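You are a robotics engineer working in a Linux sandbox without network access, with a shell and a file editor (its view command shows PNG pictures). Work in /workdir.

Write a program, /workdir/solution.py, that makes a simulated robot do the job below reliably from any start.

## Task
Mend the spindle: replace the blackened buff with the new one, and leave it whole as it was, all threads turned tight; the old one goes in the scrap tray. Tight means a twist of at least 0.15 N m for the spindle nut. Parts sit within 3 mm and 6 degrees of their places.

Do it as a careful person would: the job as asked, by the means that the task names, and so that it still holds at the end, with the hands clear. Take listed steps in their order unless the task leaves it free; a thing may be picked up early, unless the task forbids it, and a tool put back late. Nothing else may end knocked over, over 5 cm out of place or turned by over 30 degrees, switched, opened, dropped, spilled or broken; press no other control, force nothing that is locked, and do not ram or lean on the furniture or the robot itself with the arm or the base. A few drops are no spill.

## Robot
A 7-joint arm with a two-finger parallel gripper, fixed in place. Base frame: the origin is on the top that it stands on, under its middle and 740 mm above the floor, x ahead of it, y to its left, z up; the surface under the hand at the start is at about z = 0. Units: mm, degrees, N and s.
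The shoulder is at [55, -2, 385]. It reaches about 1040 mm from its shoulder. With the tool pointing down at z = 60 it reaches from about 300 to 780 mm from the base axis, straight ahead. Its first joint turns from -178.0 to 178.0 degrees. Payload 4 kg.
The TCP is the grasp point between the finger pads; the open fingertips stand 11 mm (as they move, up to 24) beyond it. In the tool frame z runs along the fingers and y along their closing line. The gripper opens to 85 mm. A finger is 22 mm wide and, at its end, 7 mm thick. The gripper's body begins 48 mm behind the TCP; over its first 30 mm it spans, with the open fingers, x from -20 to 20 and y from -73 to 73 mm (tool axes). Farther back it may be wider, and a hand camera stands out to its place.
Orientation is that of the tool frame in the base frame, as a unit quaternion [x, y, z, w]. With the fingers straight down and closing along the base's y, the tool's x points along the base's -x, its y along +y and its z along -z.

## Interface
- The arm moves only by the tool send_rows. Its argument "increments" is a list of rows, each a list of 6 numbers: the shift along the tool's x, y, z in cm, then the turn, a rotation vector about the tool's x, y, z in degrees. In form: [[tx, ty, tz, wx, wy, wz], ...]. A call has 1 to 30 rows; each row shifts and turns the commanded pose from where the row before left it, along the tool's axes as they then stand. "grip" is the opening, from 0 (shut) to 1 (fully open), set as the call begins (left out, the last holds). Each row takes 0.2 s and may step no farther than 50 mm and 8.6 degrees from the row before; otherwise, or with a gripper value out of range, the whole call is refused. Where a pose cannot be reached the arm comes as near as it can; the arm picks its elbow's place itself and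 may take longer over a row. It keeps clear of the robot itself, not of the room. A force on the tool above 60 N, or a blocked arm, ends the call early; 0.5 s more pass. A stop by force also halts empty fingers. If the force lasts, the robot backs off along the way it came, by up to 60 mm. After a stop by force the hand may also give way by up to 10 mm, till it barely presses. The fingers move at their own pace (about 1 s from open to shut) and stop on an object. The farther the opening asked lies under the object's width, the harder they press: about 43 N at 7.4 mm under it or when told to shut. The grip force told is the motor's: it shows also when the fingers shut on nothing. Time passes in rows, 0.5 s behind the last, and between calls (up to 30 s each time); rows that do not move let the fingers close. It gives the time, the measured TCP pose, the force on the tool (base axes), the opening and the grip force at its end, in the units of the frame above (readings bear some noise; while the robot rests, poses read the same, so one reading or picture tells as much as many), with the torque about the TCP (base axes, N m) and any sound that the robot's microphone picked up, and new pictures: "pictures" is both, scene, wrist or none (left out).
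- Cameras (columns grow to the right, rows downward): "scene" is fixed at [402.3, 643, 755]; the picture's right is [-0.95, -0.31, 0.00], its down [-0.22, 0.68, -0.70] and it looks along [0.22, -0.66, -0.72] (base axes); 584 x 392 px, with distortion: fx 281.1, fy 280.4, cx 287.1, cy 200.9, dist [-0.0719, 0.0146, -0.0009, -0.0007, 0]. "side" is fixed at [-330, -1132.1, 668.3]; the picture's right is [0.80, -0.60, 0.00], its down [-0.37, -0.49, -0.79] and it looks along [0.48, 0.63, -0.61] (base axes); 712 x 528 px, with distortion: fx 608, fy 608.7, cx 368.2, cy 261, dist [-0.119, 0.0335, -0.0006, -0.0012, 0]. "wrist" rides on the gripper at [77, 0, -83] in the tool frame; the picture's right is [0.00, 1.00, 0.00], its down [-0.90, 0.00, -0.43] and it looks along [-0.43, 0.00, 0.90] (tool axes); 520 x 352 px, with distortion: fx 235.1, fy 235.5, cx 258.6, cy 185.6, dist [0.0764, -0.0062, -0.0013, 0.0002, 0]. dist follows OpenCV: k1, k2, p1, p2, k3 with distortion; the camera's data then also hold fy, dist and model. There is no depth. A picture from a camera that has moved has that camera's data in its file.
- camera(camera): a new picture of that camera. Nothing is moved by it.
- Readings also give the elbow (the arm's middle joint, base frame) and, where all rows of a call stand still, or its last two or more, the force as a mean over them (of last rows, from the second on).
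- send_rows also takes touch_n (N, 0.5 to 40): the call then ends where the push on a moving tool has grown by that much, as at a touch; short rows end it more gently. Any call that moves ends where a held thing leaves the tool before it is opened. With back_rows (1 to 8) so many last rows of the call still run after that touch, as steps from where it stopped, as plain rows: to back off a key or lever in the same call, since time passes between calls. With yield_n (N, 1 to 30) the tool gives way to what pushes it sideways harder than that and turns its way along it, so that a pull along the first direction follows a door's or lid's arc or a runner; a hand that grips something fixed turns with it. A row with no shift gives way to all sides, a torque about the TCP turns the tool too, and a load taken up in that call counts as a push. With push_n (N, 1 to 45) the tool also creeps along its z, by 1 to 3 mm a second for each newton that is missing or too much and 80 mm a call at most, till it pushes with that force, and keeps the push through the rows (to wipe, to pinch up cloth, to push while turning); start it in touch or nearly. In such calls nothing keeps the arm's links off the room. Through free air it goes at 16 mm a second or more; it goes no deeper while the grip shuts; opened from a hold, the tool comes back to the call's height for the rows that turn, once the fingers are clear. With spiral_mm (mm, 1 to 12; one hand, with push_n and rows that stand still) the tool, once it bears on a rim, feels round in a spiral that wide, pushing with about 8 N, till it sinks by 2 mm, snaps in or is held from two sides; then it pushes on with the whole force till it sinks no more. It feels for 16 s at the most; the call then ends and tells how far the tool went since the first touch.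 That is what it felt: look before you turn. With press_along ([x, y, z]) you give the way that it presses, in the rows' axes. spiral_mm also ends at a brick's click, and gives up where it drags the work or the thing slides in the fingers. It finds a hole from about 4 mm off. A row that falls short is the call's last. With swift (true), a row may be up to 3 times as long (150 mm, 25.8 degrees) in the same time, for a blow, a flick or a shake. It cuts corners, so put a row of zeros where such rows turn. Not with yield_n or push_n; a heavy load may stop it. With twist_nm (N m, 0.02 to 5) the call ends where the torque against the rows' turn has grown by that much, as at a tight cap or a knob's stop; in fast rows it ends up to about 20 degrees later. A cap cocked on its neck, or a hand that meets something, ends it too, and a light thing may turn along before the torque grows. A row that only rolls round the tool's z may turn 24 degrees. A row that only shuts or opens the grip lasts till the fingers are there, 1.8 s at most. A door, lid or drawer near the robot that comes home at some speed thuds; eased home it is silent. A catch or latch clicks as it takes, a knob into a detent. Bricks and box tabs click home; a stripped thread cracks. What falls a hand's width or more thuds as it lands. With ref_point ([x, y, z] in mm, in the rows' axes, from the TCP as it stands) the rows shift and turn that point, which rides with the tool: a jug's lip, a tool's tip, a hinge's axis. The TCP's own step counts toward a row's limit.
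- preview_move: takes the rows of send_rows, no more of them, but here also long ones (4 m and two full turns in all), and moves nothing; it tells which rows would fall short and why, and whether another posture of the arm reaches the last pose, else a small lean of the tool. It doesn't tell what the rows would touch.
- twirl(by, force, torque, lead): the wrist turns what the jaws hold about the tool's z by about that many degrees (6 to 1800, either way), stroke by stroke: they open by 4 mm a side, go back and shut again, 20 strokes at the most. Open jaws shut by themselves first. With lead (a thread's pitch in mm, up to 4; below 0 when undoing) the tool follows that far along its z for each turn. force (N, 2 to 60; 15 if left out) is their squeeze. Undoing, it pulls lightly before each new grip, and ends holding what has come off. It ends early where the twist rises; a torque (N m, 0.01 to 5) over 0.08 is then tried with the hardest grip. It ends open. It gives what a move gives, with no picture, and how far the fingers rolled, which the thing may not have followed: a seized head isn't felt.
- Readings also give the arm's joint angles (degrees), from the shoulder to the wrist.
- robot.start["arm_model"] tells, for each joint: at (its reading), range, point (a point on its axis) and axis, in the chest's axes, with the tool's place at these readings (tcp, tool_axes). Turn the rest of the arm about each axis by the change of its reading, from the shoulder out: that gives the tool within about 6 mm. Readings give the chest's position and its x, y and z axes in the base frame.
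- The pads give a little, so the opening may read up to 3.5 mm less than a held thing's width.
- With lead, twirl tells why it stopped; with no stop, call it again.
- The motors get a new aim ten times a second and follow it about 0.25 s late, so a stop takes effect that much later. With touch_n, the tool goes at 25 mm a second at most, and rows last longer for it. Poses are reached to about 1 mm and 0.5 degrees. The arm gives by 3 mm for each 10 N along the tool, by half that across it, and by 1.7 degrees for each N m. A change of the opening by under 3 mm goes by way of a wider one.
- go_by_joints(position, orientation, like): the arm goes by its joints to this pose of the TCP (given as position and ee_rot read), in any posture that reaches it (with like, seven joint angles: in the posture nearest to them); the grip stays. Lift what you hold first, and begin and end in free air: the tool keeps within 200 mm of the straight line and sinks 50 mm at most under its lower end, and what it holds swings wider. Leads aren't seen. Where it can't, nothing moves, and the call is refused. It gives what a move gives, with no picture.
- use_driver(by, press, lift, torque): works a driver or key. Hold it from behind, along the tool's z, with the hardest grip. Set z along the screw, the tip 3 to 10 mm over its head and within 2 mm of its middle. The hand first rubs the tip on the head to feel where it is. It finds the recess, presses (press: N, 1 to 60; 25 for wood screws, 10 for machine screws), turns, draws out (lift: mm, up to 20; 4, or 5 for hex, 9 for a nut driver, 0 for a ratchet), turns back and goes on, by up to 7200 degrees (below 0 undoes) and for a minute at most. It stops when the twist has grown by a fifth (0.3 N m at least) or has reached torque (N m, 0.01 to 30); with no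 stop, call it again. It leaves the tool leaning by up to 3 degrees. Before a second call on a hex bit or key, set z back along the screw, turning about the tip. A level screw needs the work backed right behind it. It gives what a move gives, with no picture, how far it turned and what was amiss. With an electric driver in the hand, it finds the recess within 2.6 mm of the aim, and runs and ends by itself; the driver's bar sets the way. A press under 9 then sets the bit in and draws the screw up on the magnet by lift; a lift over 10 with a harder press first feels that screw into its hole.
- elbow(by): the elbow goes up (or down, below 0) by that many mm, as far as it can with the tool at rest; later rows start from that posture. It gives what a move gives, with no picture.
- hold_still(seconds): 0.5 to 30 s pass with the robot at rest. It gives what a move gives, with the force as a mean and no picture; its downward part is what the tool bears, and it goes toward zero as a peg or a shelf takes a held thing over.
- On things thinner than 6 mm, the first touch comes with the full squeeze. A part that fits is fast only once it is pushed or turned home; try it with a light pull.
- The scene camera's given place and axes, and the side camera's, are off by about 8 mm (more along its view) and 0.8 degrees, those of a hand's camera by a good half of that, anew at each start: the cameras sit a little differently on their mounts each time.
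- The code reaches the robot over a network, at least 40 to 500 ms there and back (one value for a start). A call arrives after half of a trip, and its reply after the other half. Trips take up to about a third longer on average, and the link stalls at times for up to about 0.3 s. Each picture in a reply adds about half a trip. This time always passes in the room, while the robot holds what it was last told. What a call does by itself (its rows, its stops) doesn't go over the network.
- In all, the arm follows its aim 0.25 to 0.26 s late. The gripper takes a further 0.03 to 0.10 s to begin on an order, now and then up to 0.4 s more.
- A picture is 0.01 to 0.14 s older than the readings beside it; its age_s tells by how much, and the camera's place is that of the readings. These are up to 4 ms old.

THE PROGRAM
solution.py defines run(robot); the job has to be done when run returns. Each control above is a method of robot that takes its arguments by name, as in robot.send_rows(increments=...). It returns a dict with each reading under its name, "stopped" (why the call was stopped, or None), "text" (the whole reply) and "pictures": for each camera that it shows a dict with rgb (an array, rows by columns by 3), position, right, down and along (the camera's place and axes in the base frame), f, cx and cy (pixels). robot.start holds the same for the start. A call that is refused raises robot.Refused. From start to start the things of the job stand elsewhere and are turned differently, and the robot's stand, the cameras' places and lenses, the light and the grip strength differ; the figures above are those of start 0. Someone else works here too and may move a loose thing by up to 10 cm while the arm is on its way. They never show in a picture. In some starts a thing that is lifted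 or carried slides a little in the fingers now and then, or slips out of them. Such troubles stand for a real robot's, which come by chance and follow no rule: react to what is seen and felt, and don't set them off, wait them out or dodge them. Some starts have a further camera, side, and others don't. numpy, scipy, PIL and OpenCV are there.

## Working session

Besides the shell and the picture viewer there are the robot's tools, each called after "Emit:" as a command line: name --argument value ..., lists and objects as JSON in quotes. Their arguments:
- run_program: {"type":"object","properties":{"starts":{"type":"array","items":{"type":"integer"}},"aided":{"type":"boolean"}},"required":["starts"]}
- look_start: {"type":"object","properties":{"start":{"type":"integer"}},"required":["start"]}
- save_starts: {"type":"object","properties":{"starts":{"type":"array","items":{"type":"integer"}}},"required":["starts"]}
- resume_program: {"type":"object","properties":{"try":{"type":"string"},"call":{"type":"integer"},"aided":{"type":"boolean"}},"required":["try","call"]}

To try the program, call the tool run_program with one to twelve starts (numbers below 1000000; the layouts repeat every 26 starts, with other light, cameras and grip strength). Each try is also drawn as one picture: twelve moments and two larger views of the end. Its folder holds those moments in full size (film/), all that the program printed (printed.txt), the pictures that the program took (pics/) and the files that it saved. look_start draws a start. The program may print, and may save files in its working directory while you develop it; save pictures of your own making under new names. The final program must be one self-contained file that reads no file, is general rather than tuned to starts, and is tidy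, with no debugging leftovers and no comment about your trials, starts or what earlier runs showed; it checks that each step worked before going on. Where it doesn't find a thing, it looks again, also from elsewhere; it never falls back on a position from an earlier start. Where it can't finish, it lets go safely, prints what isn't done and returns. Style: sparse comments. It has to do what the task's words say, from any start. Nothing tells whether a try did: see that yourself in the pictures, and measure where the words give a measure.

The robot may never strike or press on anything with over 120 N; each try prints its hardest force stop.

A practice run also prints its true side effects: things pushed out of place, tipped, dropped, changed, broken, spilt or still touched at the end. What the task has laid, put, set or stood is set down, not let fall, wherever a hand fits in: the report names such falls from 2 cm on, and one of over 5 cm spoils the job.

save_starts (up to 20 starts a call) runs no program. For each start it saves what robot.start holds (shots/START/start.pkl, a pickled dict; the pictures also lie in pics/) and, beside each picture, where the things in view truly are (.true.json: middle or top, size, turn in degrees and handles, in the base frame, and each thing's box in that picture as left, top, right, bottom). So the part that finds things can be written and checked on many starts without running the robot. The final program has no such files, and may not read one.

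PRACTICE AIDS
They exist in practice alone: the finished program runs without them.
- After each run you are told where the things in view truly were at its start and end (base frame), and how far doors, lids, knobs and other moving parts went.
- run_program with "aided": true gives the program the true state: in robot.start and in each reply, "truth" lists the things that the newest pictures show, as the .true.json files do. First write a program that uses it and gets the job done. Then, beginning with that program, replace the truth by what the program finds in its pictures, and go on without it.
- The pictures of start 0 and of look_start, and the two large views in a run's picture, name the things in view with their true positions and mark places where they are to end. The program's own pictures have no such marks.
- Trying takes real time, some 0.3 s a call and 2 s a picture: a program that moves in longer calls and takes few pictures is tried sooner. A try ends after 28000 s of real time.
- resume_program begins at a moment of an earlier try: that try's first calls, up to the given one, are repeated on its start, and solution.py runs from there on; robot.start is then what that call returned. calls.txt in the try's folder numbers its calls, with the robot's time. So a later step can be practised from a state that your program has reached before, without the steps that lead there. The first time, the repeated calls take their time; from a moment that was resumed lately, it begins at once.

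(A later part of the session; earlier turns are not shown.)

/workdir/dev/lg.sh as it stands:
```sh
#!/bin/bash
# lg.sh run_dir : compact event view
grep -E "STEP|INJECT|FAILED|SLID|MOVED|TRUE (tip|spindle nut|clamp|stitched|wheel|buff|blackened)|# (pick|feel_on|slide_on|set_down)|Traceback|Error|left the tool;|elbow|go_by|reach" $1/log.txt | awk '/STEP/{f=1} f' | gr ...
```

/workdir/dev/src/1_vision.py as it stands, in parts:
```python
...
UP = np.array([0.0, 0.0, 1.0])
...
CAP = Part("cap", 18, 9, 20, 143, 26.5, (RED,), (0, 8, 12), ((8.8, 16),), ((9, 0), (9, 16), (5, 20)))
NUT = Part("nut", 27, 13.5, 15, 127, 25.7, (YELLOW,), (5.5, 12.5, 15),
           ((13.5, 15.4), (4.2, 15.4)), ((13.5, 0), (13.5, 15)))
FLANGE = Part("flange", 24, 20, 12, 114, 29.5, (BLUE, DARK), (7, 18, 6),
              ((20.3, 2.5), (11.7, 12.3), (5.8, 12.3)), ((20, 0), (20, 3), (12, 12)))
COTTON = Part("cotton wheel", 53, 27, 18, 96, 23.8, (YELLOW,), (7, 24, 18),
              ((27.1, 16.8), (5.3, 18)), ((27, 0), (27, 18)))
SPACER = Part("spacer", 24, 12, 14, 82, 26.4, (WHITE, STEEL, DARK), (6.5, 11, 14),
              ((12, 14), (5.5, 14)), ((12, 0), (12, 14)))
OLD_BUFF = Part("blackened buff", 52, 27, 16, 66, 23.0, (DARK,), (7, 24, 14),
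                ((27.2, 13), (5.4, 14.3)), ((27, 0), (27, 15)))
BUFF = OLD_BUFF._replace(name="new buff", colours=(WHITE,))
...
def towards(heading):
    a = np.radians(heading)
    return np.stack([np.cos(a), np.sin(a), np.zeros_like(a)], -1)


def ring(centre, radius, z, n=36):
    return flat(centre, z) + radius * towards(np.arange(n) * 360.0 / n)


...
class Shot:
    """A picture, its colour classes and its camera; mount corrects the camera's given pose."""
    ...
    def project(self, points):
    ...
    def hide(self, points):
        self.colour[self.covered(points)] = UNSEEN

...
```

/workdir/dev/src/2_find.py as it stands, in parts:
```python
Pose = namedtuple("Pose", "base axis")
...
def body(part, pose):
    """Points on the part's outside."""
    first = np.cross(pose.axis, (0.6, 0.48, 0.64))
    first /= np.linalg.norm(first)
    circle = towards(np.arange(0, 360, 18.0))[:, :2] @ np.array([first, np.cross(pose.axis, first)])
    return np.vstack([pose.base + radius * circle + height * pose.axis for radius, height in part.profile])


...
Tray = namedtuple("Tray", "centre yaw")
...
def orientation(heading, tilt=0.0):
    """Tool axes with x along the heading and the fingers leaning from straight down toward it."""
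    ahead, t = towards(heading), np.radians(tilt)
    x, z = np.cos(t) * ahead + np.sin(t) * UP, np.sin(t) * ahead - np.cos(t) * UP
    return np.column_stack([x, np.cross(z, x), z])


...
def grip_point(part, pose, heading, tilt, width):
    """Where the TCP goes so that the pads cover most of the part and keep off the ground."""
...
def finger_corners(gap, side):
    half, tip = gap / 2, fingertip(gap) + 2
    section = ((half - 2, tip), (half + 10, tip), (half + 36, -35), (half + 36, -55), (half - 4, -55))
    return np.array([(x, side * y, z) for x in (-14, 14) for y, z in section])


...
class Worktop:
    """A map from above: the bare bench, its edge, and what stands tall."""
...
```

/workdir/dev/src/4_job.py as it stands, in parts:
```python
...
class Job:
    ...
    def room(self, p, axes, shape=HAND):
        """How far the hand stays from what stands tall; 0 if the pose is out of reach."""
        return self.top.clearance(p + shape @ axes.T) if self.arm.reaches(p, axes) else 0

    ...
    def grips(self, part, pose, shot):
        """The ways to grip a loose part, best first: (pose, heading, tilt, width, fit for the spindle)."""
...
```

Emit:
run_program --starts '[1,5,14,21]' --aided true

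```text
start 1: the program ran to its end; ended at 509 s after 210 calls; force stops 0; side effects: none; picture: runs/013_start1/film.png
truly, at the start (base frame, mm): spindle stand middle [394.0, 492.0, 77.0], turned 85.0 degrees; green abrasive wheel middle [394.0, 492.0, 46.0], turned 85.0 degrees; buff middle [305.0, 360.0, 17.0], turned 89.0 degrees; stitched cotton wheel middle [394.0, 492.0, 105.0], turned 85.0 degrees; clamp flange middle [394.0, 492.0, 120.0], turned 85.0 degrees; spindle nut middle [394.0, 492.0, 134.0], turned 85.0 degrees; tip cap middle [394.0, 492.0, 153.0], turned 85.0 degrees; blackened buff middle [394.0, 492.0, 74.0], turned 85.0 degrees; worn tray top [515.0, 644.0, 4.0], turned 28.0 degrees; spares board middle [224.0, 270.0, 9.0], turned 21.0 degrees; spindle leaflet middle [143.0, 599.0, 133.0], turned 43.0 degrees
truly, at the end (base frame, mm): spindle stand middle [394.0, 492.0, 77.0], turned 85.0 degrees; green abrasive wheel middle [394.0, 492.0, 46.0], turned 85.0 degrees; wheel spacer middle [394.0, 492.0, 59.0], turned 85.0 degrees; buff middle [305.0, 360.0, 17.0], turned 89.0 degrees; wheel spacer middle [585.0, 460.0, 7.0], turned 69.0 degrees; stitched cotton wheel middle [258.0, 480.0, 9.0], turned 93.0 degrees; clamp flange middle [507.0, 377.0, 6.0], turned 71.0 degrees; spindle nut middle [521.0, 448.0, 8.0], turned -148.0 degrees; tip cap middle [526.0, 520.0, 10.0], turned 79.0 degrees; blackened buff middle [514.0, 644.0, 12.0], turned 46.0 degrees; worn tray top [515.0, 644.0, 4.0], turned 28.0 degrees; scrap tray middle [515.0, 644.0, 15.0], turned 28.0 degrees; spindle leaflet middle [143.0, 599.0, 133.0], turned 43.0 degrees
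The spindle is mended and the blackened buff is in the scrap tray.

start 5: the program ran to its end; ended at 499 s after 210 calls; force stops 0; side effects: none; picture: runs/013_start5/film.png
truly, at the start (base frame, mm): spindle stand middle [74.0, -584.0, 77.0], turned -113.0 degrees; green abrasive wheel middle [74.0, -584.0, 46.0], turned -113.0 degrees; buff middle [144.0, -398.0, 17.0], turned 37.0 degrees; stitched cotton wheel middle [74.0, -584.0, 105.0], turned -113.0 degrees; clamp flange middle [74.0, -584.0, 120.0], turned -113.0 degrees; spindle nut middle [74.0, -584.0, 134.0], turned -113.0 degrees; tip cap middle [74.0, -584.0, 153.0], turned -113.0 degrees; blackened buff middle [74.0, -584.0, 74.0], turned -113.0 degrees; worn tray top [61.0, -788.0, 4.0], turned -101.0 degrees; spares board middle [102.0, -344.0, 9.0], turned -95.0 degrees; spindle leaflet middle [406.0, -533.0, 133.0], turned -77.0 degrees; scrap tray middle [61.0, -788.0, 15.0], turned -101.0 degrees
truly, at the end (base frame, mm): spindle stand middle [74.0, -584.0, 77.0], turned -113.0 degrees; green abrasive wheel middle [74.0, -584.0, 46.0], turned -113.0 degrees; buff middle [144.0, -398.0, 17.0], turned 37.0 degrees; wheel spacer middle [-59.0, -612.0, 7.0], turned -126.0 degrees; stitched cotton wheel middle [239.0, -621.0, 9.0], turned -99.0 degrees; clamp flange middle [-38.0, -508.0, 6.0], turned -124.0 degrees; spindle nut middle [-27.0, -675.0, 8.0], turned 74.0 degrees; tip cap middle [206.0, -556.0, 10.0], turned -100.0 degrees; blackened buff middle [62.0, -787.0, 12.0], turned -156.0 degrees; worn tray top [61.0, -788.0, 4.0], turned -101.0 degrees; scrap tray middle [61.0, -788.0, 15.0], turned -101.0 degrees
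The spindle is mended and the blackened buff is in the scrap tray.

start 14: the program ran to its end; ended at 280 s after 107 calls; force stops 0; side effects: none; picture: runs/013_start14/film.png
truly, at the start (base frame, mm): spindle stand middle [3.0, -660.0, 77.0], turned -83.0 degrees; green abrasive wheel middle [3.0, -660.0, 46.0], turned -83.0 degrees; buff middle [86.0, -538.0, 8.0], turned 70.0 degrees; stitched cotton wheel middle [3.0, -660.0, 105.0], turned -83.0 degrees; clamp flange middle [3.0, -660.0, 120.0], turned -83.0 degrees; spindle nut middle [3.0, -660.0, 134.0], turned -83.0 degrees; tip cap middle [3.0, -660.0, 153.0], turned -83.0 degrees; blackened buff middle [3.0, -660.0, 74.0], turned -83.0 degrees; worn tray top [81.0, -831.0, 4.0], turned -115.0 degrees; spindle leaflet middle [300.0, -492.0, 133.0], turned -77.0 degrees
truly, at the end (base frame, mm): spindle stand middle [3.0, -660.0, 77.0], turned -83.0 degrees; green abrasive wheel middle [3.0, -660.0, 46.0], turned -83.0 degrees; buff middle [86.0, -538.0, 8.0], turned 70.0 degrees; stitched cotton wheel middle [3.0, -660.0, 105.0], turned -83.0 degrees; clamp flange middle [3.0, -660.0, 120.0], turned -83.0 degrees; spindle nut middle [118.0, -721.0, 8.0], turned 51.0 degrees; tip cap middle [136.0, -632.0, 10.0], turned -68.0 degrees; blackened buff middle [3.0, -660.0, 74.0], turned -83.0 degrees; worn tray top [78.0, -837.0, 4.0], turned -115.0 degrees; scrap tray middle [78.0, -837.0, 15.0], turned -115.0 degrees; spindle leaflet middle [300.0, -492.0, 133.0], turned -77.0 degrees; spares board middle [20.0, -333.0, 9.0], turned -87.0 degrees
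Stopped: row 1 steps farther than a row can; nothing moved. Not done: take the nut off; take the flange off; take the cotton wheel off; take the spacer off; put the blackened buff in the tray.

start 21: the program ran to its end; ended at 505 s after 214 calls; force stops 0; side effects: none; picture: runs/013_start21/film.png
truly, at the start (base frame, mm): spindle stand middle [398.0, 505.0, 77.0], turned 68.0 degrees; green abrasive wheel middle [398.0, 505.0, 46.0], turned 68.0 degrees; buff middle [241.0, 471.0, 8.0], turned -92.0 degrees; stitched cotton wheel middle [398.0, 505.0, 105.0], turned 68.0 degrees; clamp flange middle [398.0, 505.0, 120.0], turned 68.0 degrees; spindle nut middle [398.0, 505.0, 134.0], turned 68.0 degrees; tip cap middle [398.0, 505.0, 153.0], turned 68.0 degrees; blackened buff middle [398.0, 505.0, 74.0], turned 68.0 degrees; worn tray top [548.0, 629.0, 4.0], turned 23.0 degrees; spindle leaflet middle [164.0, 655.0, 133.0], turned 54.0 degrees
truly, at the end (base frame, mm): spindle stand middle [398.0, 505.0, 77.0], turned 68.0 degrees; green abrasive wheel middle [398.0, 505.0, 46.0], turned 68.0 degrees; wheel spacer middle [398.0, 505.0, 59.0], turned 69.0 degrees; buff middle [241.0, 471.0, 8.0], turned -92.0 degrees; wheel spacer middle [300.0, 410.0, 7.0], turned 137.0 degrees; stitched cotton wheel middle [447.0, 317.0, 9.0], turned 57.0 degrees; clamp flange middle [388.0, 636.0, 6.0], turned 76.0 degrees; spindle nut middle [475.0, 392.0, 8.0], turned 111.0 degrees; tip cap middle [530.0, 477.0, 10.0], turned 58.0 degrees; blackened buff middle [547.0, 628.0, 12.0], turned 140.0 degrees; worn tray top [548.0, 629.0, 4.0], turned 23.0 degrees; scrap tray middle [548.0, 629.0, 15.0], turned 23.0 degrees; spindle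 leaflet middle [164.0, 655.0, 133.0], turned 54.0 degrees
The spindle is mended and the blackened buff is in the scrap tray.
```

```bash
cd /workdir; for s in 1 5 14 21; do echo "== $s"; dev/lg.sh runs/013_start$s; done; tail -22 runs/013_start14/log.txt | cut -c1-200
```

```text
== 1

STEP cap park;TRUE tip cap [526, 520, 10] 0;set_down () -> True;
STEP nut park;INJECT nut 0 4;TRUE spindle nut [394, 492, 142] 0;feel_on_spindle (nut) -> 133.91;TRUE spindle nut [521, 448, 8] 0;set_down () -> True;
STEP flange park;INJECT flange 0 7;TRUE clamp flange [394, 492, 120] 0;feel_on_spindle (flange) -> 114;TRUE clamp flange [507, 377, 6] 0;set_down () -> True;
STEP cotton wheel park;INJECT cotton wheel 3 4;SLID stitched cotton wheel [ 15.3  24.3 195.1] [ 15.9  23.9 180.3] [287, 483, 9] 0;TRUE wheel spacer [394, 492, 89] 0;TRUE stitched cotton wheel [287, 483, 9] 0;pick (cotton wheel) -> True;TRUE stitched cotton wheel [258, 480, 9] 0;set_down () -> True;
STEP spacer park;INJECT spacer 0 4;SLID wheel spacer [  2.3   0.7 124.7] [  1.9   1.  105.2] [586, 460, 7] 0;TRUE wheel spacer [586, 460, 7] 0;pick (spacer) -> True;TRUE wheel spacer [585, 460, 7] 0;set_down () -> True;
STEP blackened buff scrap;INJECT blackened buff 8 12;TRUE blackened buff [394, 492, 74] 0;feel_on_spindle (blackened buff) -> 66;TRUE blackened buff [514, 644, 12] 0;set_down () -> True;
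== 5

STEP cap park;INJECT cap 0 4;TRUE tip cap [74, -584, 153] 0;feel_on_spindle (cap) -> 143;TRUE tip cap [206, -556, 10] 0;set_down () -> True;
STEP nut park;INJECT nut 2 6;SLID spindle nut [ 15.6  49.2 188.9] [ 15.4  49.2 171.8] [31, -689, 14] 90;TRUE spindle nut [31, -689, 14] 90;TRUE wheel spacer [74, -584, 89] 0;pick (nut) -> True;TRUE spindle nut [-34, -674, 8] 0;set_down () -> True;pick (nut) -> True;TRUE spindle nut [-27, -675, 8] 0;set_down () -> True;
STEP flange park;INJECT flange 0 7;TRUE clamp flange [74, -583, 120] 0;feel_on_spindle (flange) -> 114;TRUE clamp flange [-38, -508, 6] 0;set_down () -> True;
STEP cotton wheel park;INJECT cotton wheel 2 9;TRUE stitched cotton wheel [74, -584, 105] 0;feel_on_spindle (cotton wheel) -> 96;TRUE stitched cotton wheel [239, -621, 9] 0;set_down () -> True;
STEP spacer park;TRUE wheel spacer [-59, -612, 7] 0;set_down () -> True;
STEP blackened buff scrap;INJECT blackened buff 2 12;TRUE blackened buff [73, -584, 74] 0;feel_on_spindle (blackened buff) -> 66;TRUE blackened buff [62, -787, 12] 0;set_down () -> True;
== 14

STEP cap park;INJECT cap 3 4;SLID tip cap [ 4.4 -0.  46.3] [ 3.3 -0.6 30.4] [135, -635, 10] 0;TRUE tip cap [135, -635, 10] 0;TRUE wheel spacer [3, -660, 89] 0;MOVED tip cap [137, -635, 10] 0;pick (cap) -> True;TRUE tip cap [136, -632, 10] 0;set_down () -> True;
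STEP nut park;INJECT nut 0 4;SLID spindle nut [-43.1  23.7 120.3] [-43.2  23.3 103.1] [114, -750, 8] 0;MOVED worn tray [78, -837, 4] None;MOVED scrap tray [78, -837, 15] 0;TRUE spindle nut [114, -750, 8] 0;pick (nut) -> True;TRUE spindle nut [118, -721, 8] 0;set_down () -> True;
== 21

STEP cap park;TRUE tip cap [530, 477, 10] 0;set_down () -> True;
STEP nut park;MOVED spindle nut [399, 505, 148] 1;TRUE spindle nut [475, 392, 8] 0;set_down () -> True;
STEP flange park;TRUE clamp flange [388, 636, 6] 0;set_down () -> True;
STEP cotton wheel park;INJECT cotton wheel 2 9;TRUE stitched cotton wheel [399, 504, 105] 0;feel_on_spindle (cotton wheel) -> 96;TRUE stitched cotton wheel [447, 317, 9] 0;set_down () -> True;
STEP spacer park;TRUE wheel spacer [399, 504, 89] 0;INJECT spacer 6 10;TRUE wheel spacer [398, 504, 89] 0;feel_on_spindle (spacer) -> 82;TRUE wheel spacer [300, 410, 7] 0;set_down () -> True;
STEP blackened buff scrap;INJECT blackened buff 1 5;SLID blackened buff [-74.6 -39.5  92.9] [-64.3 -39.4  78.7] [466, 584, 27] 90;TRUE blackened buff [466, 584, 27] 90;pick (blackened buff) -> True;TRUE blackened buff [553, 403, 26] 90;set_down () -> True;MOVED blackened buff [553, 405, 26] 90;pick (blackened buff) -> True;TRUE blackened buff [562, 400, 8] 180;set_down () -> True;pick (blackened buff) -> True;TRUE blackened buff [547, 628, 12] 180;set_down () -> True;
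89 256.0 _c/fetch/pick/go_exactly/go 3  [ 116.1 -748.1   58.2] h54 t-25 F [-0.   0.1  0.2] Mz 0.0 g 39.9 q [ -2  31  42 111]   
90 257.9 _c/fetch/pick/go 7 {'touch_n': 4} [ 115.3 -748.4   28.3] h54 t-25 F [ 0.8 -0.6 -0.1] Mz -0.02 g 39.9 q [ -1  31  40 110]   
91 259.1 _c/fetch/pick/close_on/set_gap 1 {'grip': 17} [ 115.7 -748.3   28.4] h54 t-25 F [ 0.1  0.3 -0.1] Mz 0.02 g 28.0 q [ -1  31  41 111]   
92 260.5 _c/fetch/pick/go_z/go 4  [ 115.9 -747.5   90.4] h54 t-25 F [ 0.1 -0.1 -0.7] Mz 0.02 g 28.0 q [ -3  30  44 113]   
      HELD spindle nut [ 5.   0.6 20.2] 0
    # pick (nut) -> True
93 261.5 _c/fetch/park/set_down/travel/go 2  [ 121.3 -716.9   90.6] h40 t-25 F [ 0.3  0.  -1.5] Mz -0.01 g 28.0 q [ 2 28 49 99]   
94 262.3 _c/fetch/park/set_down/travel/go 1  [ 122.6 -718.4   61.4] h40 t-25 F [1.7 0.  1.2] Mz -0.04 g 28.0 q [ 2 28 48 98]   
95 265.4 _c/fetch/park/set_down/go 13 {'touch_n': 3} [ 120.5 -718.2   28.1] h40 t-25 F [-0.4 -0.5 -0.2] Mz -0.02 g 28.0 q [ 3 28 46 97] the force on the tool changed by a  
96 266.4 _c/fetch/park/set_down/let_go/set_gap 1 {'grip': 39} [ 120.4 -718.1   28. ] h40 t-25 F [0.2 0.3 0. ] Mz 0.0 g 39.2 q [ 3 28 46 97]   
      TRUE spindle nut [118.0, -721.0, 8.0] 0
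97 267.3 _c/fetch/park/set_down/go_z/go 2  [ 120.3 -717.    90.1] h40 t-25 F [-0.1  0.  -0.3] Mz 0.01 g 39.2 q [ 2 27 50 99]   
    # set_down () -> True
98 269.8 _c/fetch/locate/measure/close_view/look/travel/go 18 {'grip': 70} [ 119.  -715.9   97.6] h-5 t-16 F [ 0.3  1.  -0.7] Mz -0.01 g 69.4 q [ 4 11 93 74]   ['row 7 (row 7: joint 4 at its end (1 is
    # find_upright (nut) -> ([ 118.96 -719.98    0.  ] [ 0. -0.  1.])
    # fit_tumbled (nut) -> (([ 117.99 -720.68    6.43] [0.48 0.01 0.88]) 0.90)
99 271.8 _c/fetch/locate/measure/close_view/look/travel/go 4 {'grip': 70} [  44.9 -707.9  117.4] h-5 t-16 F [-0.6  0.  -0.1] Mz -0.01 g 69.4 q [ 3 12 80 77]   
    # fit_tumbled (nut) -> (([ 119.21 -719.36    0.  ] [0. 0. 1.]) 0.88)
100 277.0 _c/fetch/pick/travel/go 18 {'grip': 40} [ 111.  -713.6   78.9] h129 t-14 F [0.  0.4 0. ] Mz 0.01 g 39.7 q [-63  81  57 176]   
101 277.9 _c/fetch/pick/travel/go 1 {'grip': 40} [ 104.7 -713.1   52.1] h129 t-14 F [ 0.4  0.2 -0.4] Mz 0.0 g 39.7 q [-61  82  55 175]   
102 279.1 _c/fetch/pick/go_exactly/go 3  [ 103.3 -713.    48.1] h129 t-14 F [-0.3 -0.1 -0.3] Mz 0.0 g 39.7 q [-61  82  54 175]   
103 280.1 withdraw/go_z/go 6  [ 105.8 -714.1   92. ] h129 t-14 F [ 0.  -0.1 -0.3] Mz 0.02 g 39.7 q [-78  93  68 176]   ['row 2 (row 2: joint 7 at its end (1 is at the shoulder); short by 38.0 mm and 0
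```

```bash
cd /workdir; grep -E "^(98|103) " runs/013_start14/log.txt | cut -c150-; sed -n '/STEP nut/,$p' runs/013_start14/log.txt | grep -E "^(8[0-9]) |#" | cut -c1-170; sed -n '/STEP nut/,/STEP flange/p' runs/013_start5/log.txt | tail -52 | grep -vE "go_exactly|let_go" | cut -c1-170
```

```text
1 93 74]   ['row 7 (row 7: joint 4 at its end (1 is at the shoulder); short by 3.0 mm and 8.0 degrees)']
 end (1 is at the shoulder); short by 38.0 mm and 0.0 degrees)']
    # fit_plate () -> ([   3.14 -658.98    0.  ] 7.32)
80 235.7 _c/take_off/go_z/go 4  [   3.7 -658.7  203.2] h30 t0 F [ 0.5 -0.2 -0.2] Mz 0.04 g 27.0 q [-28  25  76 114]   
81 237.1 _c/park/set_down/travel/go 4  [ 131.3 -704.   202.1] h40 t-0 F [ 0.  -0.2 -0.9] Mz -0.03 g 27.0 q [-27  26  88 119]   
82 239.2 _c/park/set_down/travel/go 4  [ 131.2 -704.1  128.4] h40 t0 F [-0.  -0.3  0.2] Mz 0.0 g 17.3 q [-26  26  78 117] the held thing left the tool (inje  
83 243.4 _c/fetch/locate/measure/close_view/look/travel/go 18 {'grip': 70} [ 131.2 -702.8  110.9] h-79 t-0 F [-0.1  0.2 -0.1] Mz -0.04 g 70.8 q [-12  13  75   1]   
    # find_upright (nut) -> ([ 114.46 -750.78    0.01] [ 0. -0.  1.])
    # fit_tumbled (nut) -> (([ 114.32 -750.24    0.  ] [0. 0. 1.]) 0.94)
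84 245.8 _c/fetch/locate/measure/close_view/look/travel/go 7 {'grip': 70} [ 136.  -641.5  171.4] h259 t25 F [-0.1  0.1  0. ] Mz 0.0 g 70.8 q [  5  16  22 -36]   
    # find_upright (nut) -> ([ 114.11 -750.67    0.  ] [0. 0. 1.])
    # fit_tumbled (nut) -> (([ 118.77 -758.67   13.47] [-0.52  0.85  0.  ]) 0.63)
85 248.1 _c/fetch/locate/measure/close_view/look/travel/go 7 {'grip': 70} [ 102.4 -673.4  110.5] h-81 t0 F [-0.3 -0.1 -0.3] Mz 0.0 g 70.8 q [-13  13  67  -1]   
    # fit_tumbled (nut) -> (([ 115.36 -751.02    0.  ] [0. 0. 1.]) 0.72)
86 252.8 _c/fetch/pick/travel/go 18 {'grip': 40} [ 115.7 -746.8   89.8] h54 t-25 F [-0.5 -0.1  0.2] Mz -0.02 g 39.9 q [ -2  30  44 113]   
87 253.7 _c/fetch/pick/travel/go 1 {'grip': 40} [ 116.5 -747.4   61.7] h54 t-25 F [-1.4  0.2 -0.5] Mz 0.0 g 39.9 q [ -2  31  42 111]   
88 254.8 _c/fetch/pick/go_exactly/go 3  [ 115.7 -747.1   58.3] h54 t-25 F [ 0.   0.4 -0. ] Mz 0.03 g 39.9 q [ -1  31  42 111]   
89 256.0 _c/fetch/pick/go_exactly/go 3  [ 116.1 -748.1   58.2] h54 t-25 F [-0.   0.1  0.2] Mz 0.0 g 39.9 q [ -2  31  42 111]   
    # pick (nut) -> True
    # set_down () -> True
    # find_upright (nut) -> ([ 118.96 -719.98    0.  ] [ 0. -0.  1.])
    # fit_tumbled (nut) -> (([ 117.99 -720.68    6.43] [0.48 0.01 0.88]) 0.90)
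    # fit_tumbled (nut) -> (([ 119.21 -719.36    0.  ] [0. 0. 1.]) 0.88)
      HELD spindle nut [ 0.2 -0.1 17.1] 0
INJECT nut 2 6
79 254.6 _c/park/set_down/travel/go 6  [   6.4 -643.9  203. ] h10 t0 F [ 0.1  0.1 -0.2] Mz 0.02 g 16.9 q [-37  33  75  89] the held thing left the tool (inje  
      SLID spindle nut [ 15.6  49.2 188.9] [ 15.4  49.2 171.8] [31.0, -689.0, 14.0] 90
80 258.4 _c/fetch/locate/measure/close_view/look/travel/go 15 {'grip': 70} [   6.1 -644.5  110.3] h-89 t-0 F [-0.  -0.1  0.2] Mz -0.02 g 70.5 q [-16  17  61  -3]   
      TRUE spindle nut [31.0, -689.0, 14.0] 90
    # find_upright (nut) -> None
    # fit_tumbled (nut) -> (([  32.89 -697.17   13.41] [-0.24  0.97  0.  ]) 0.78)
81 260.5 _c/fetch/locate/measure/close_view/look/travel/go 4 {'grip': 70} [  31.  -690.6  109.8] h-87 t-0 F [ 0.1 -0.7  0.1] Mz 0.04 g 70.5 q [-16  16  71  -1]   
      TRUE wheel spacer [74.0, -584.0, 89.0] 0
    # find_upright (nut) -> None
    # fit_tumbled (nut) -> (([  33.65 -683.58   13.39] [-0.41 -0.91  0.  ]) 0.85)
82 263.5 _c/fetch/locate/measure/close_view/look/travel/go 8 {'grip': 70} [ -20.8 -634.2  110. ] h-47 t-0 F [ 0.1 -0.  -0. ] Mz -0.04 g 70.5 q [-24  26  61  36]   
    # fit_tumbled (nut) -> (([  31.32 -681.66   13.37] [ 0.04 -1.    0.  ]) 0.83)
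83 266.1 _c/fetch/pick/travel/go 6 {'grip': 40} [  31.5 -690.6   90.1] h-88 t-0 F [-0.5  0.5  0.7] Mz 0.0 g 40.3 q [-15  16  69  -2]   
84 267.1 _c/fetch/pick/travel/go 1 {'grip': 40} [  32.2 -691.8   64.2] h-88 t0 F [-0.8 -0.8  1.5] Mz 0.01 g 40.3 q [-14  16  67  -2]   
87 272.2 _c/fetch/pick/go 7 {'touch_n': 4} [  31.5 -689.7   29. ] h-88 t-0 F [-0.1  0.8  0.5] Mz -0.01 g 40.3 q [-14  15  64  -1]   
88 273.6 _c/fetch/pick/close_on/set_gap 1 {'grip': 17} [  31.4 -689.5   28.8] h-88 t0 F [ 0.2  0.3 -0.1] Mz 0.0 g 27.2 q [-14  15  64  -1]   
89 275.2 _c/fetch/pick/go_z/go 4  [  31.4 -688.3   89.6] h-88 t0 F [-1.5  0.7 -1. ] Mz 0.0 g 27.2 q [-16  16  68  -2]   
      HELD spindle nut [-0.3 -0.5 15.6] 90
    # pick (nut) -> True
90 278.5 _c/fetch/park/set_down/travel/go 12  [ -38.7 -671.6   90.4] h-17 t58 F [ 0.8 -0.5 -1.2] Mz -0.01 g 27.2 q [-69  15  76 102]   
91 279.6 _c/fetch/park/set_down/travel/go 1  [ -39.2 -671.7   53. ] h-17 t58 F [-0.1  0.5 -0.4] Mz -0.03 g 27.2 q [-68  15  76 105]   
92 283.0 _c/fetch/park/set_down/go 13 {'touch_n': 3} [ -39.2 -671.5   22. ] h-17 t58 F [-1.   0.2  1.5] Mz -0.03 g 27.2 q [-68  14  78 108] the force on the tool changed 
      TRUE spindle nut [-34.0, -674.0, 8.0] 0
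94 285.5 _c/fetch/park/set_down/go_z/go 2  [ -40.4 -671.1   88.8] h-17 t58 F [ 0.3 -0.1 -0.2] Mz -0.02 g 39.7 q [-67  13  76 103]   
    # set_down () -> True
95 289.4 _c/fetch/locate/measure/close_view/look/travel/go 15 {'grip': 70} [ -27.2 -675.5  109.9] h268 t0 F [0.1 0.2 0.3] Mz -0.02 g 69.7 q [-10  10  67   1]   
    # find_upright (nut) -> ([ -33.91 -673.58    0.  ] [ 0. -0.  1.])
    # fit_tumbled (nut) -> (([ -33.92 -672.75    0.  ] [0. 0. 1.]) 0.96)
96 291.6 _c/fetch/locate/measure/close_view/look/travel/go 5 {'grip': 70} [   1.7 -603.7  110.3] h248 t0 F [ 0.3  0.4 -0.1] Mz -0.01 g 69.7 q [ -7   7  53 -21]   
    # fit_tumbled (nut) -> (([ -33.89 -672.87    0.  ] [0. 0. 1.]) 0.92)
97 294.6 _c/fetch/pick/travel/go 3 {'grip': 40} [ -35.  -674.1   92.1] h267 t0 F [0.7 0.  0.4] Mz 0.01 g 39.9 q [-10  11  66   1]   
98 295.6 _c/fetch/pick/travel/go 1 {'grip': 40} [ -35.1 -675.4   63.9] h267 t0 F [0.2 0.2 1.3] Mz -0.02 g 39.9 q [-10  11  64   1]   
101 301.4 _c/fetch/pick/go 7 {'touch_n': 4} [ -34.8 -673.6   25. ] h267 t-0 F [0.  0.2 0.1] Mz -0.03 g 39.9 q [-10  10  61   1]   
102 302.8 _c/fetch/pick/close_on/set_gap 1 {'grip': 17} [ -34.6 -673.5   25.2] h267 t-0 F [-0.1 -0.2  0.5] Mz 0.02 g 28.3 q [-10  10  61   1]   
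103 304.4 _c/fetch/pick/go_z/go 4  [ -35.2 -672.3   89.4] h267 t-0 F [ 0.7  0.6 -0.1] Mz 0.01 g 28.3 q [-11  11  66   0]   
      HELD spindle nut [-0.3 -0.2 17.4] 0
    # pick (nut) -> True
104 305.4 _c/park/set_down/travel/go 1  [ -27.2 -674.5   89.3] h268 t-0 F [-0.4 -0.4 -0.8] Mz 0.0 g 28.3 q [-11  11  66   0]   
105 306.4 _c/park/set_down/travel/go 1  [ -26.7 -676.7   56.8] h268 t0 F [-0.3 -1.5  0.6] Mz -0.02 g 28.3 q [-10  11  63   1]   
106 309.7 _c/park/set_down/go 13 {'touch_n': 3} [ -26.9 -675.2   25.2] h268 t-0 F [0.4 0.  0. ] Mz -0.03 g 28.3 q [-10  11  61   1] the force on the tool changed by a  
      TRUE spindle nut [-27.0, -675.0, 8.0] 0
108 312.1 _c/park/set_down/go_z/go 2  [ -26.8 -674.1   90.1] h268 t-0 F [0.1 0.9 0.7] Mz -0.05 g 39.4 q [-10  10  66   1]   
    # set_down () -> True
STEP flange park
```

```bash
cd /workdir/dev; cat > /tmp/e.py <<'E'
import sys,pickle,glob,time,numpy as np
exec(''.join(open(f).read() for f in sorted(glob.glob('/workdir/dev/src/*.py'))))
COL=np.array([(60,140,60),(255,255,255),(0,255,255),(80,80,255),(200,120,60),(255,220,0),(255,0,0),(0,255,0),(0,0,0),(120,120,160),(255,0,255)],np.uint8)
rows=[]
for a in sys.argv[1:]:
    f,n=a.split(':'); d=pickle.load(open(f'/workdir/runs/{f}.pkl','rb')); sh=Shot(d,d['mount'],d['bench'])
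    t=[v for k,v in d['truth'].items() if n in k][0]
    u,v=sh.project(np.array(t['centre'])).astype(int)
    edgy=np.hypot(*np.gradient(sh.light))>0.07
    ims=[np.pad(x,((70,70),(70,70),(0,0)))[v:v+140,u:u+140] for x in (d['rgb'],COL[sh.colour],np.dstack([edgy*255]*3).astype(np.uint8))]
    rows.append(np.vstack([cv2.resize(i,None,fx=2,fy=2,interpolation=cv2.INTER_CUBIC if k==0 else 0) for k,i in enumerate(ims)]))
cv2.imwrite('/tmp/a.png',np.hstack(rows)[...,::-1])
E
python3 /tmp/e.py 013_start14/w083:nut 013_start14/w084:nut 013_start14/w085:nut 013_start5/w081:nut 013_start5/w082:nut
```

```text
(no output)
```

View /tmp/a.png

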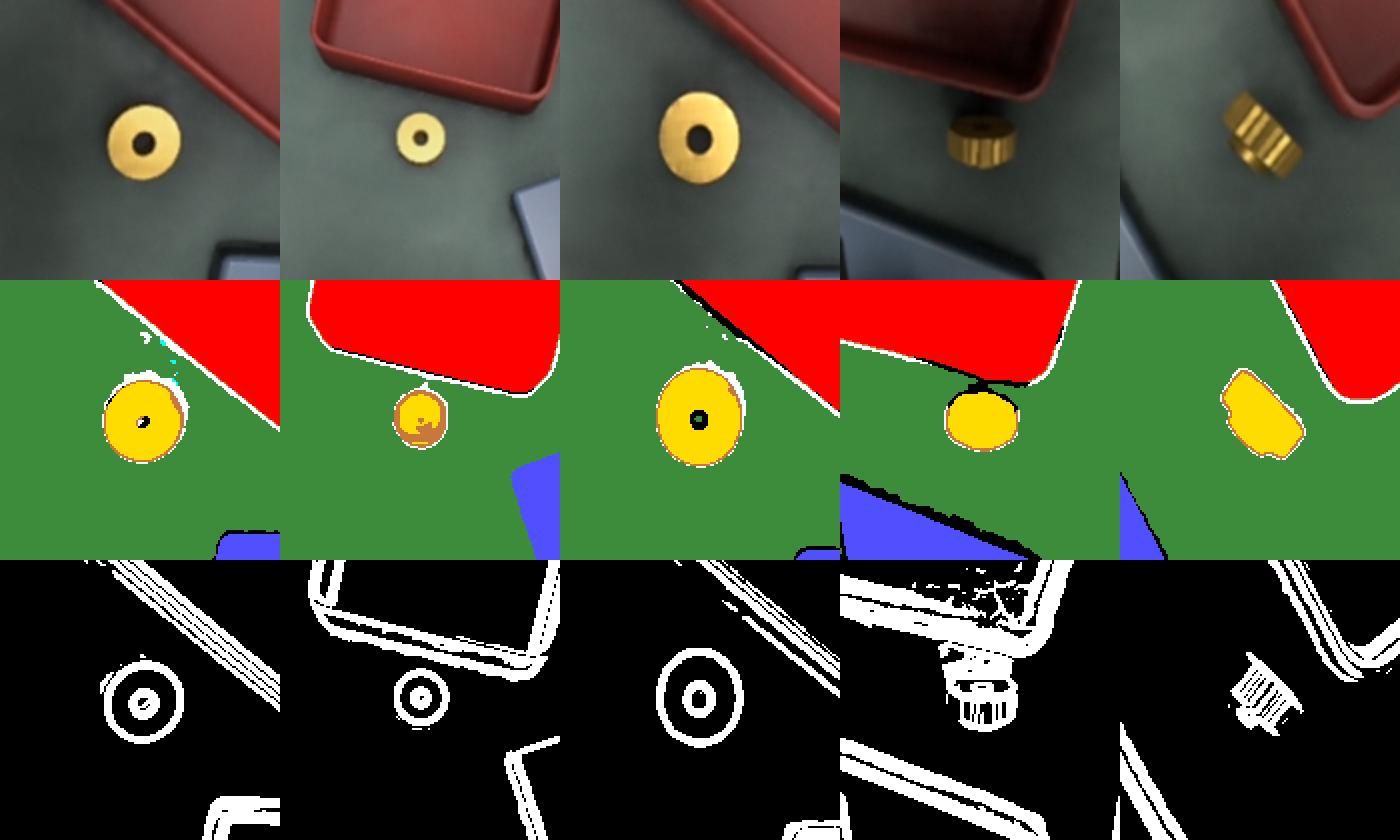

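```bash
cd /workdir/dev; cat > off.py <<'E'
import sys,pickle,glob,time,numpy as np
exec(''.join(open(f).read() for f in sorted(glob.glob('/workdir/dev/src/*.py'))))
np.set_printoptions(precision=2,suppress=True,linewidth=200)
PARTS={p.name:p for p in (CAP,NUT,FLANGE,COTTON,SPACER,OLD_BUFF,BUFF)}
TN={'cap':'tip cap','nut':'spindle nut','flange':'clamp flange','cotton wheel':'stitched cotton wheel','spacer':'wheel spacer','new buff':'buff','blackened buff':'blackened buff'}
def load(run,n): return pickle.load(open(f'/workdir/runs/{run}/w{n:03d}.pkl','rb'))
def mkshot(d,mount=None,bench=None):
    sh=Shot(d,d['mount'] if mount is None else mount,d['bench'] if bench is None else bench)
    for side in (-1,1): sh.hide(d['p']+finger_corners(d['gap'],side)@d['R'].T)
    return sh
class R: start=pickle.load(open('/workdir/shots/0/start.pkl','rb'))
def job(run,n):
    d=load(run,n); j=Job(R); j.mount,j.bench,j.spindle=d['mount'],d['bench'],d['spindle']
    ds=[pickle.load(open(f,'rb')) for f in sorted(glob.glob(f'/workdir/runs/{run}/w*.pkl'))[:20]]
    ds=[x for x in ds if x['bench'] is None][-5:]
    j.top=Worktop([mkshot(x,d['mount']) for x in ds],j.spindle)
    st=d['state']; j.plate_yaw=st['plate_yaw']; j.tray=st['tray'] and Tray(*st['tray'])
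    j.places={PARTS[k]:v for k,v in st['places'].items()}; j.mounted={PARTS[k]:v for k,v in st['mounted'].items()}
    return j,d,mkshot(d)
E
cat > /tmp/t.py <<'E'
exec(open('/workdir/dev/off.py').read())
j,d,sh=job('013_start14',85)
pose=Pose(np.array([114.11,-750.67,0]),UP)
for g in j.grips(NUT,pose,sh)[:6]: print(g[1:])
for h in (-130,-115,-100,-81): 
    p=grip_point(NUT,pose,h,0,27); print(h,j.room(p,orientation(h,0)))
d=load('013_start14',84); sh=mkshot(d); u,v=sh.project(ring([114,-751],10,15,12)).astype(int).T; print(sh.tint[v,u].T, d['rgb'][v,u].T)
S=10; ims=[]
for run,n,c,h in (('013_start5',82,[31,-689,13.5],-92),('012_start13',81,[149,-710,13.5],-69+90),('013_start5',81,[31,-689,13.5],-92)):
    d=load(run,n); sh=mkshot(d); c=np.array(c); u,v=sh.project(c).astype(int)
    im=cv2.resize(d['rgb'][v-25:v+25,u-25:u+25],None,fx=S,fy=S,interpolation=cv2.INTER_CUBIC); im=(255*(im/255)**.7).astype(np.uint8)
    ax=towards(h); part=NUT._replace(profile=((7,0),(7,4),(13.5,4),(13.5,15)))
    for x,y in (sh.project(body(part,Pose(c-7.5*ax,ax)))-[u-25,v-25]+.5)*S: cv2.circle(im,(int(x),int(y)),2,(255,0,255),-1)
    ims.append(im)
cv2.imwrite('/tmp/a.png',np.hstack(ims)[...,::-1])
E
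python3 /tmp/t.py
```

```text
(np.float64(53.64341133599402), -25, 27, False)
(np.float64(68.64341133599402), -25, 27, False)
(np.float64(-126.35658866400598), 35.0, 27, False)
(np.float64(38.64341133599402), -25, 27, False)
(np.float64(-141.35658866400598), 35.0, 27, False)
-130 0
-115 0
-100 0
-81 0
[[ 0.19  0.17  0.16  0.15  0.15  0.16  0.18  0.19  0.2   0.21  0.21  0.2 ]
 [-0.42 -0.4  -0.37 -0.35 -0.35 -0.38 -0.4  -0.43 -0.44 -0.44 -0.44 -0.43]] [[238 239 239 240 240 239 241 240 238 239 239 239]
 [221 228 229 232 232 230 226 222 219 218 217 219]
 [134 142 148 153 152 147 141 134 129 129 129 132]]
```

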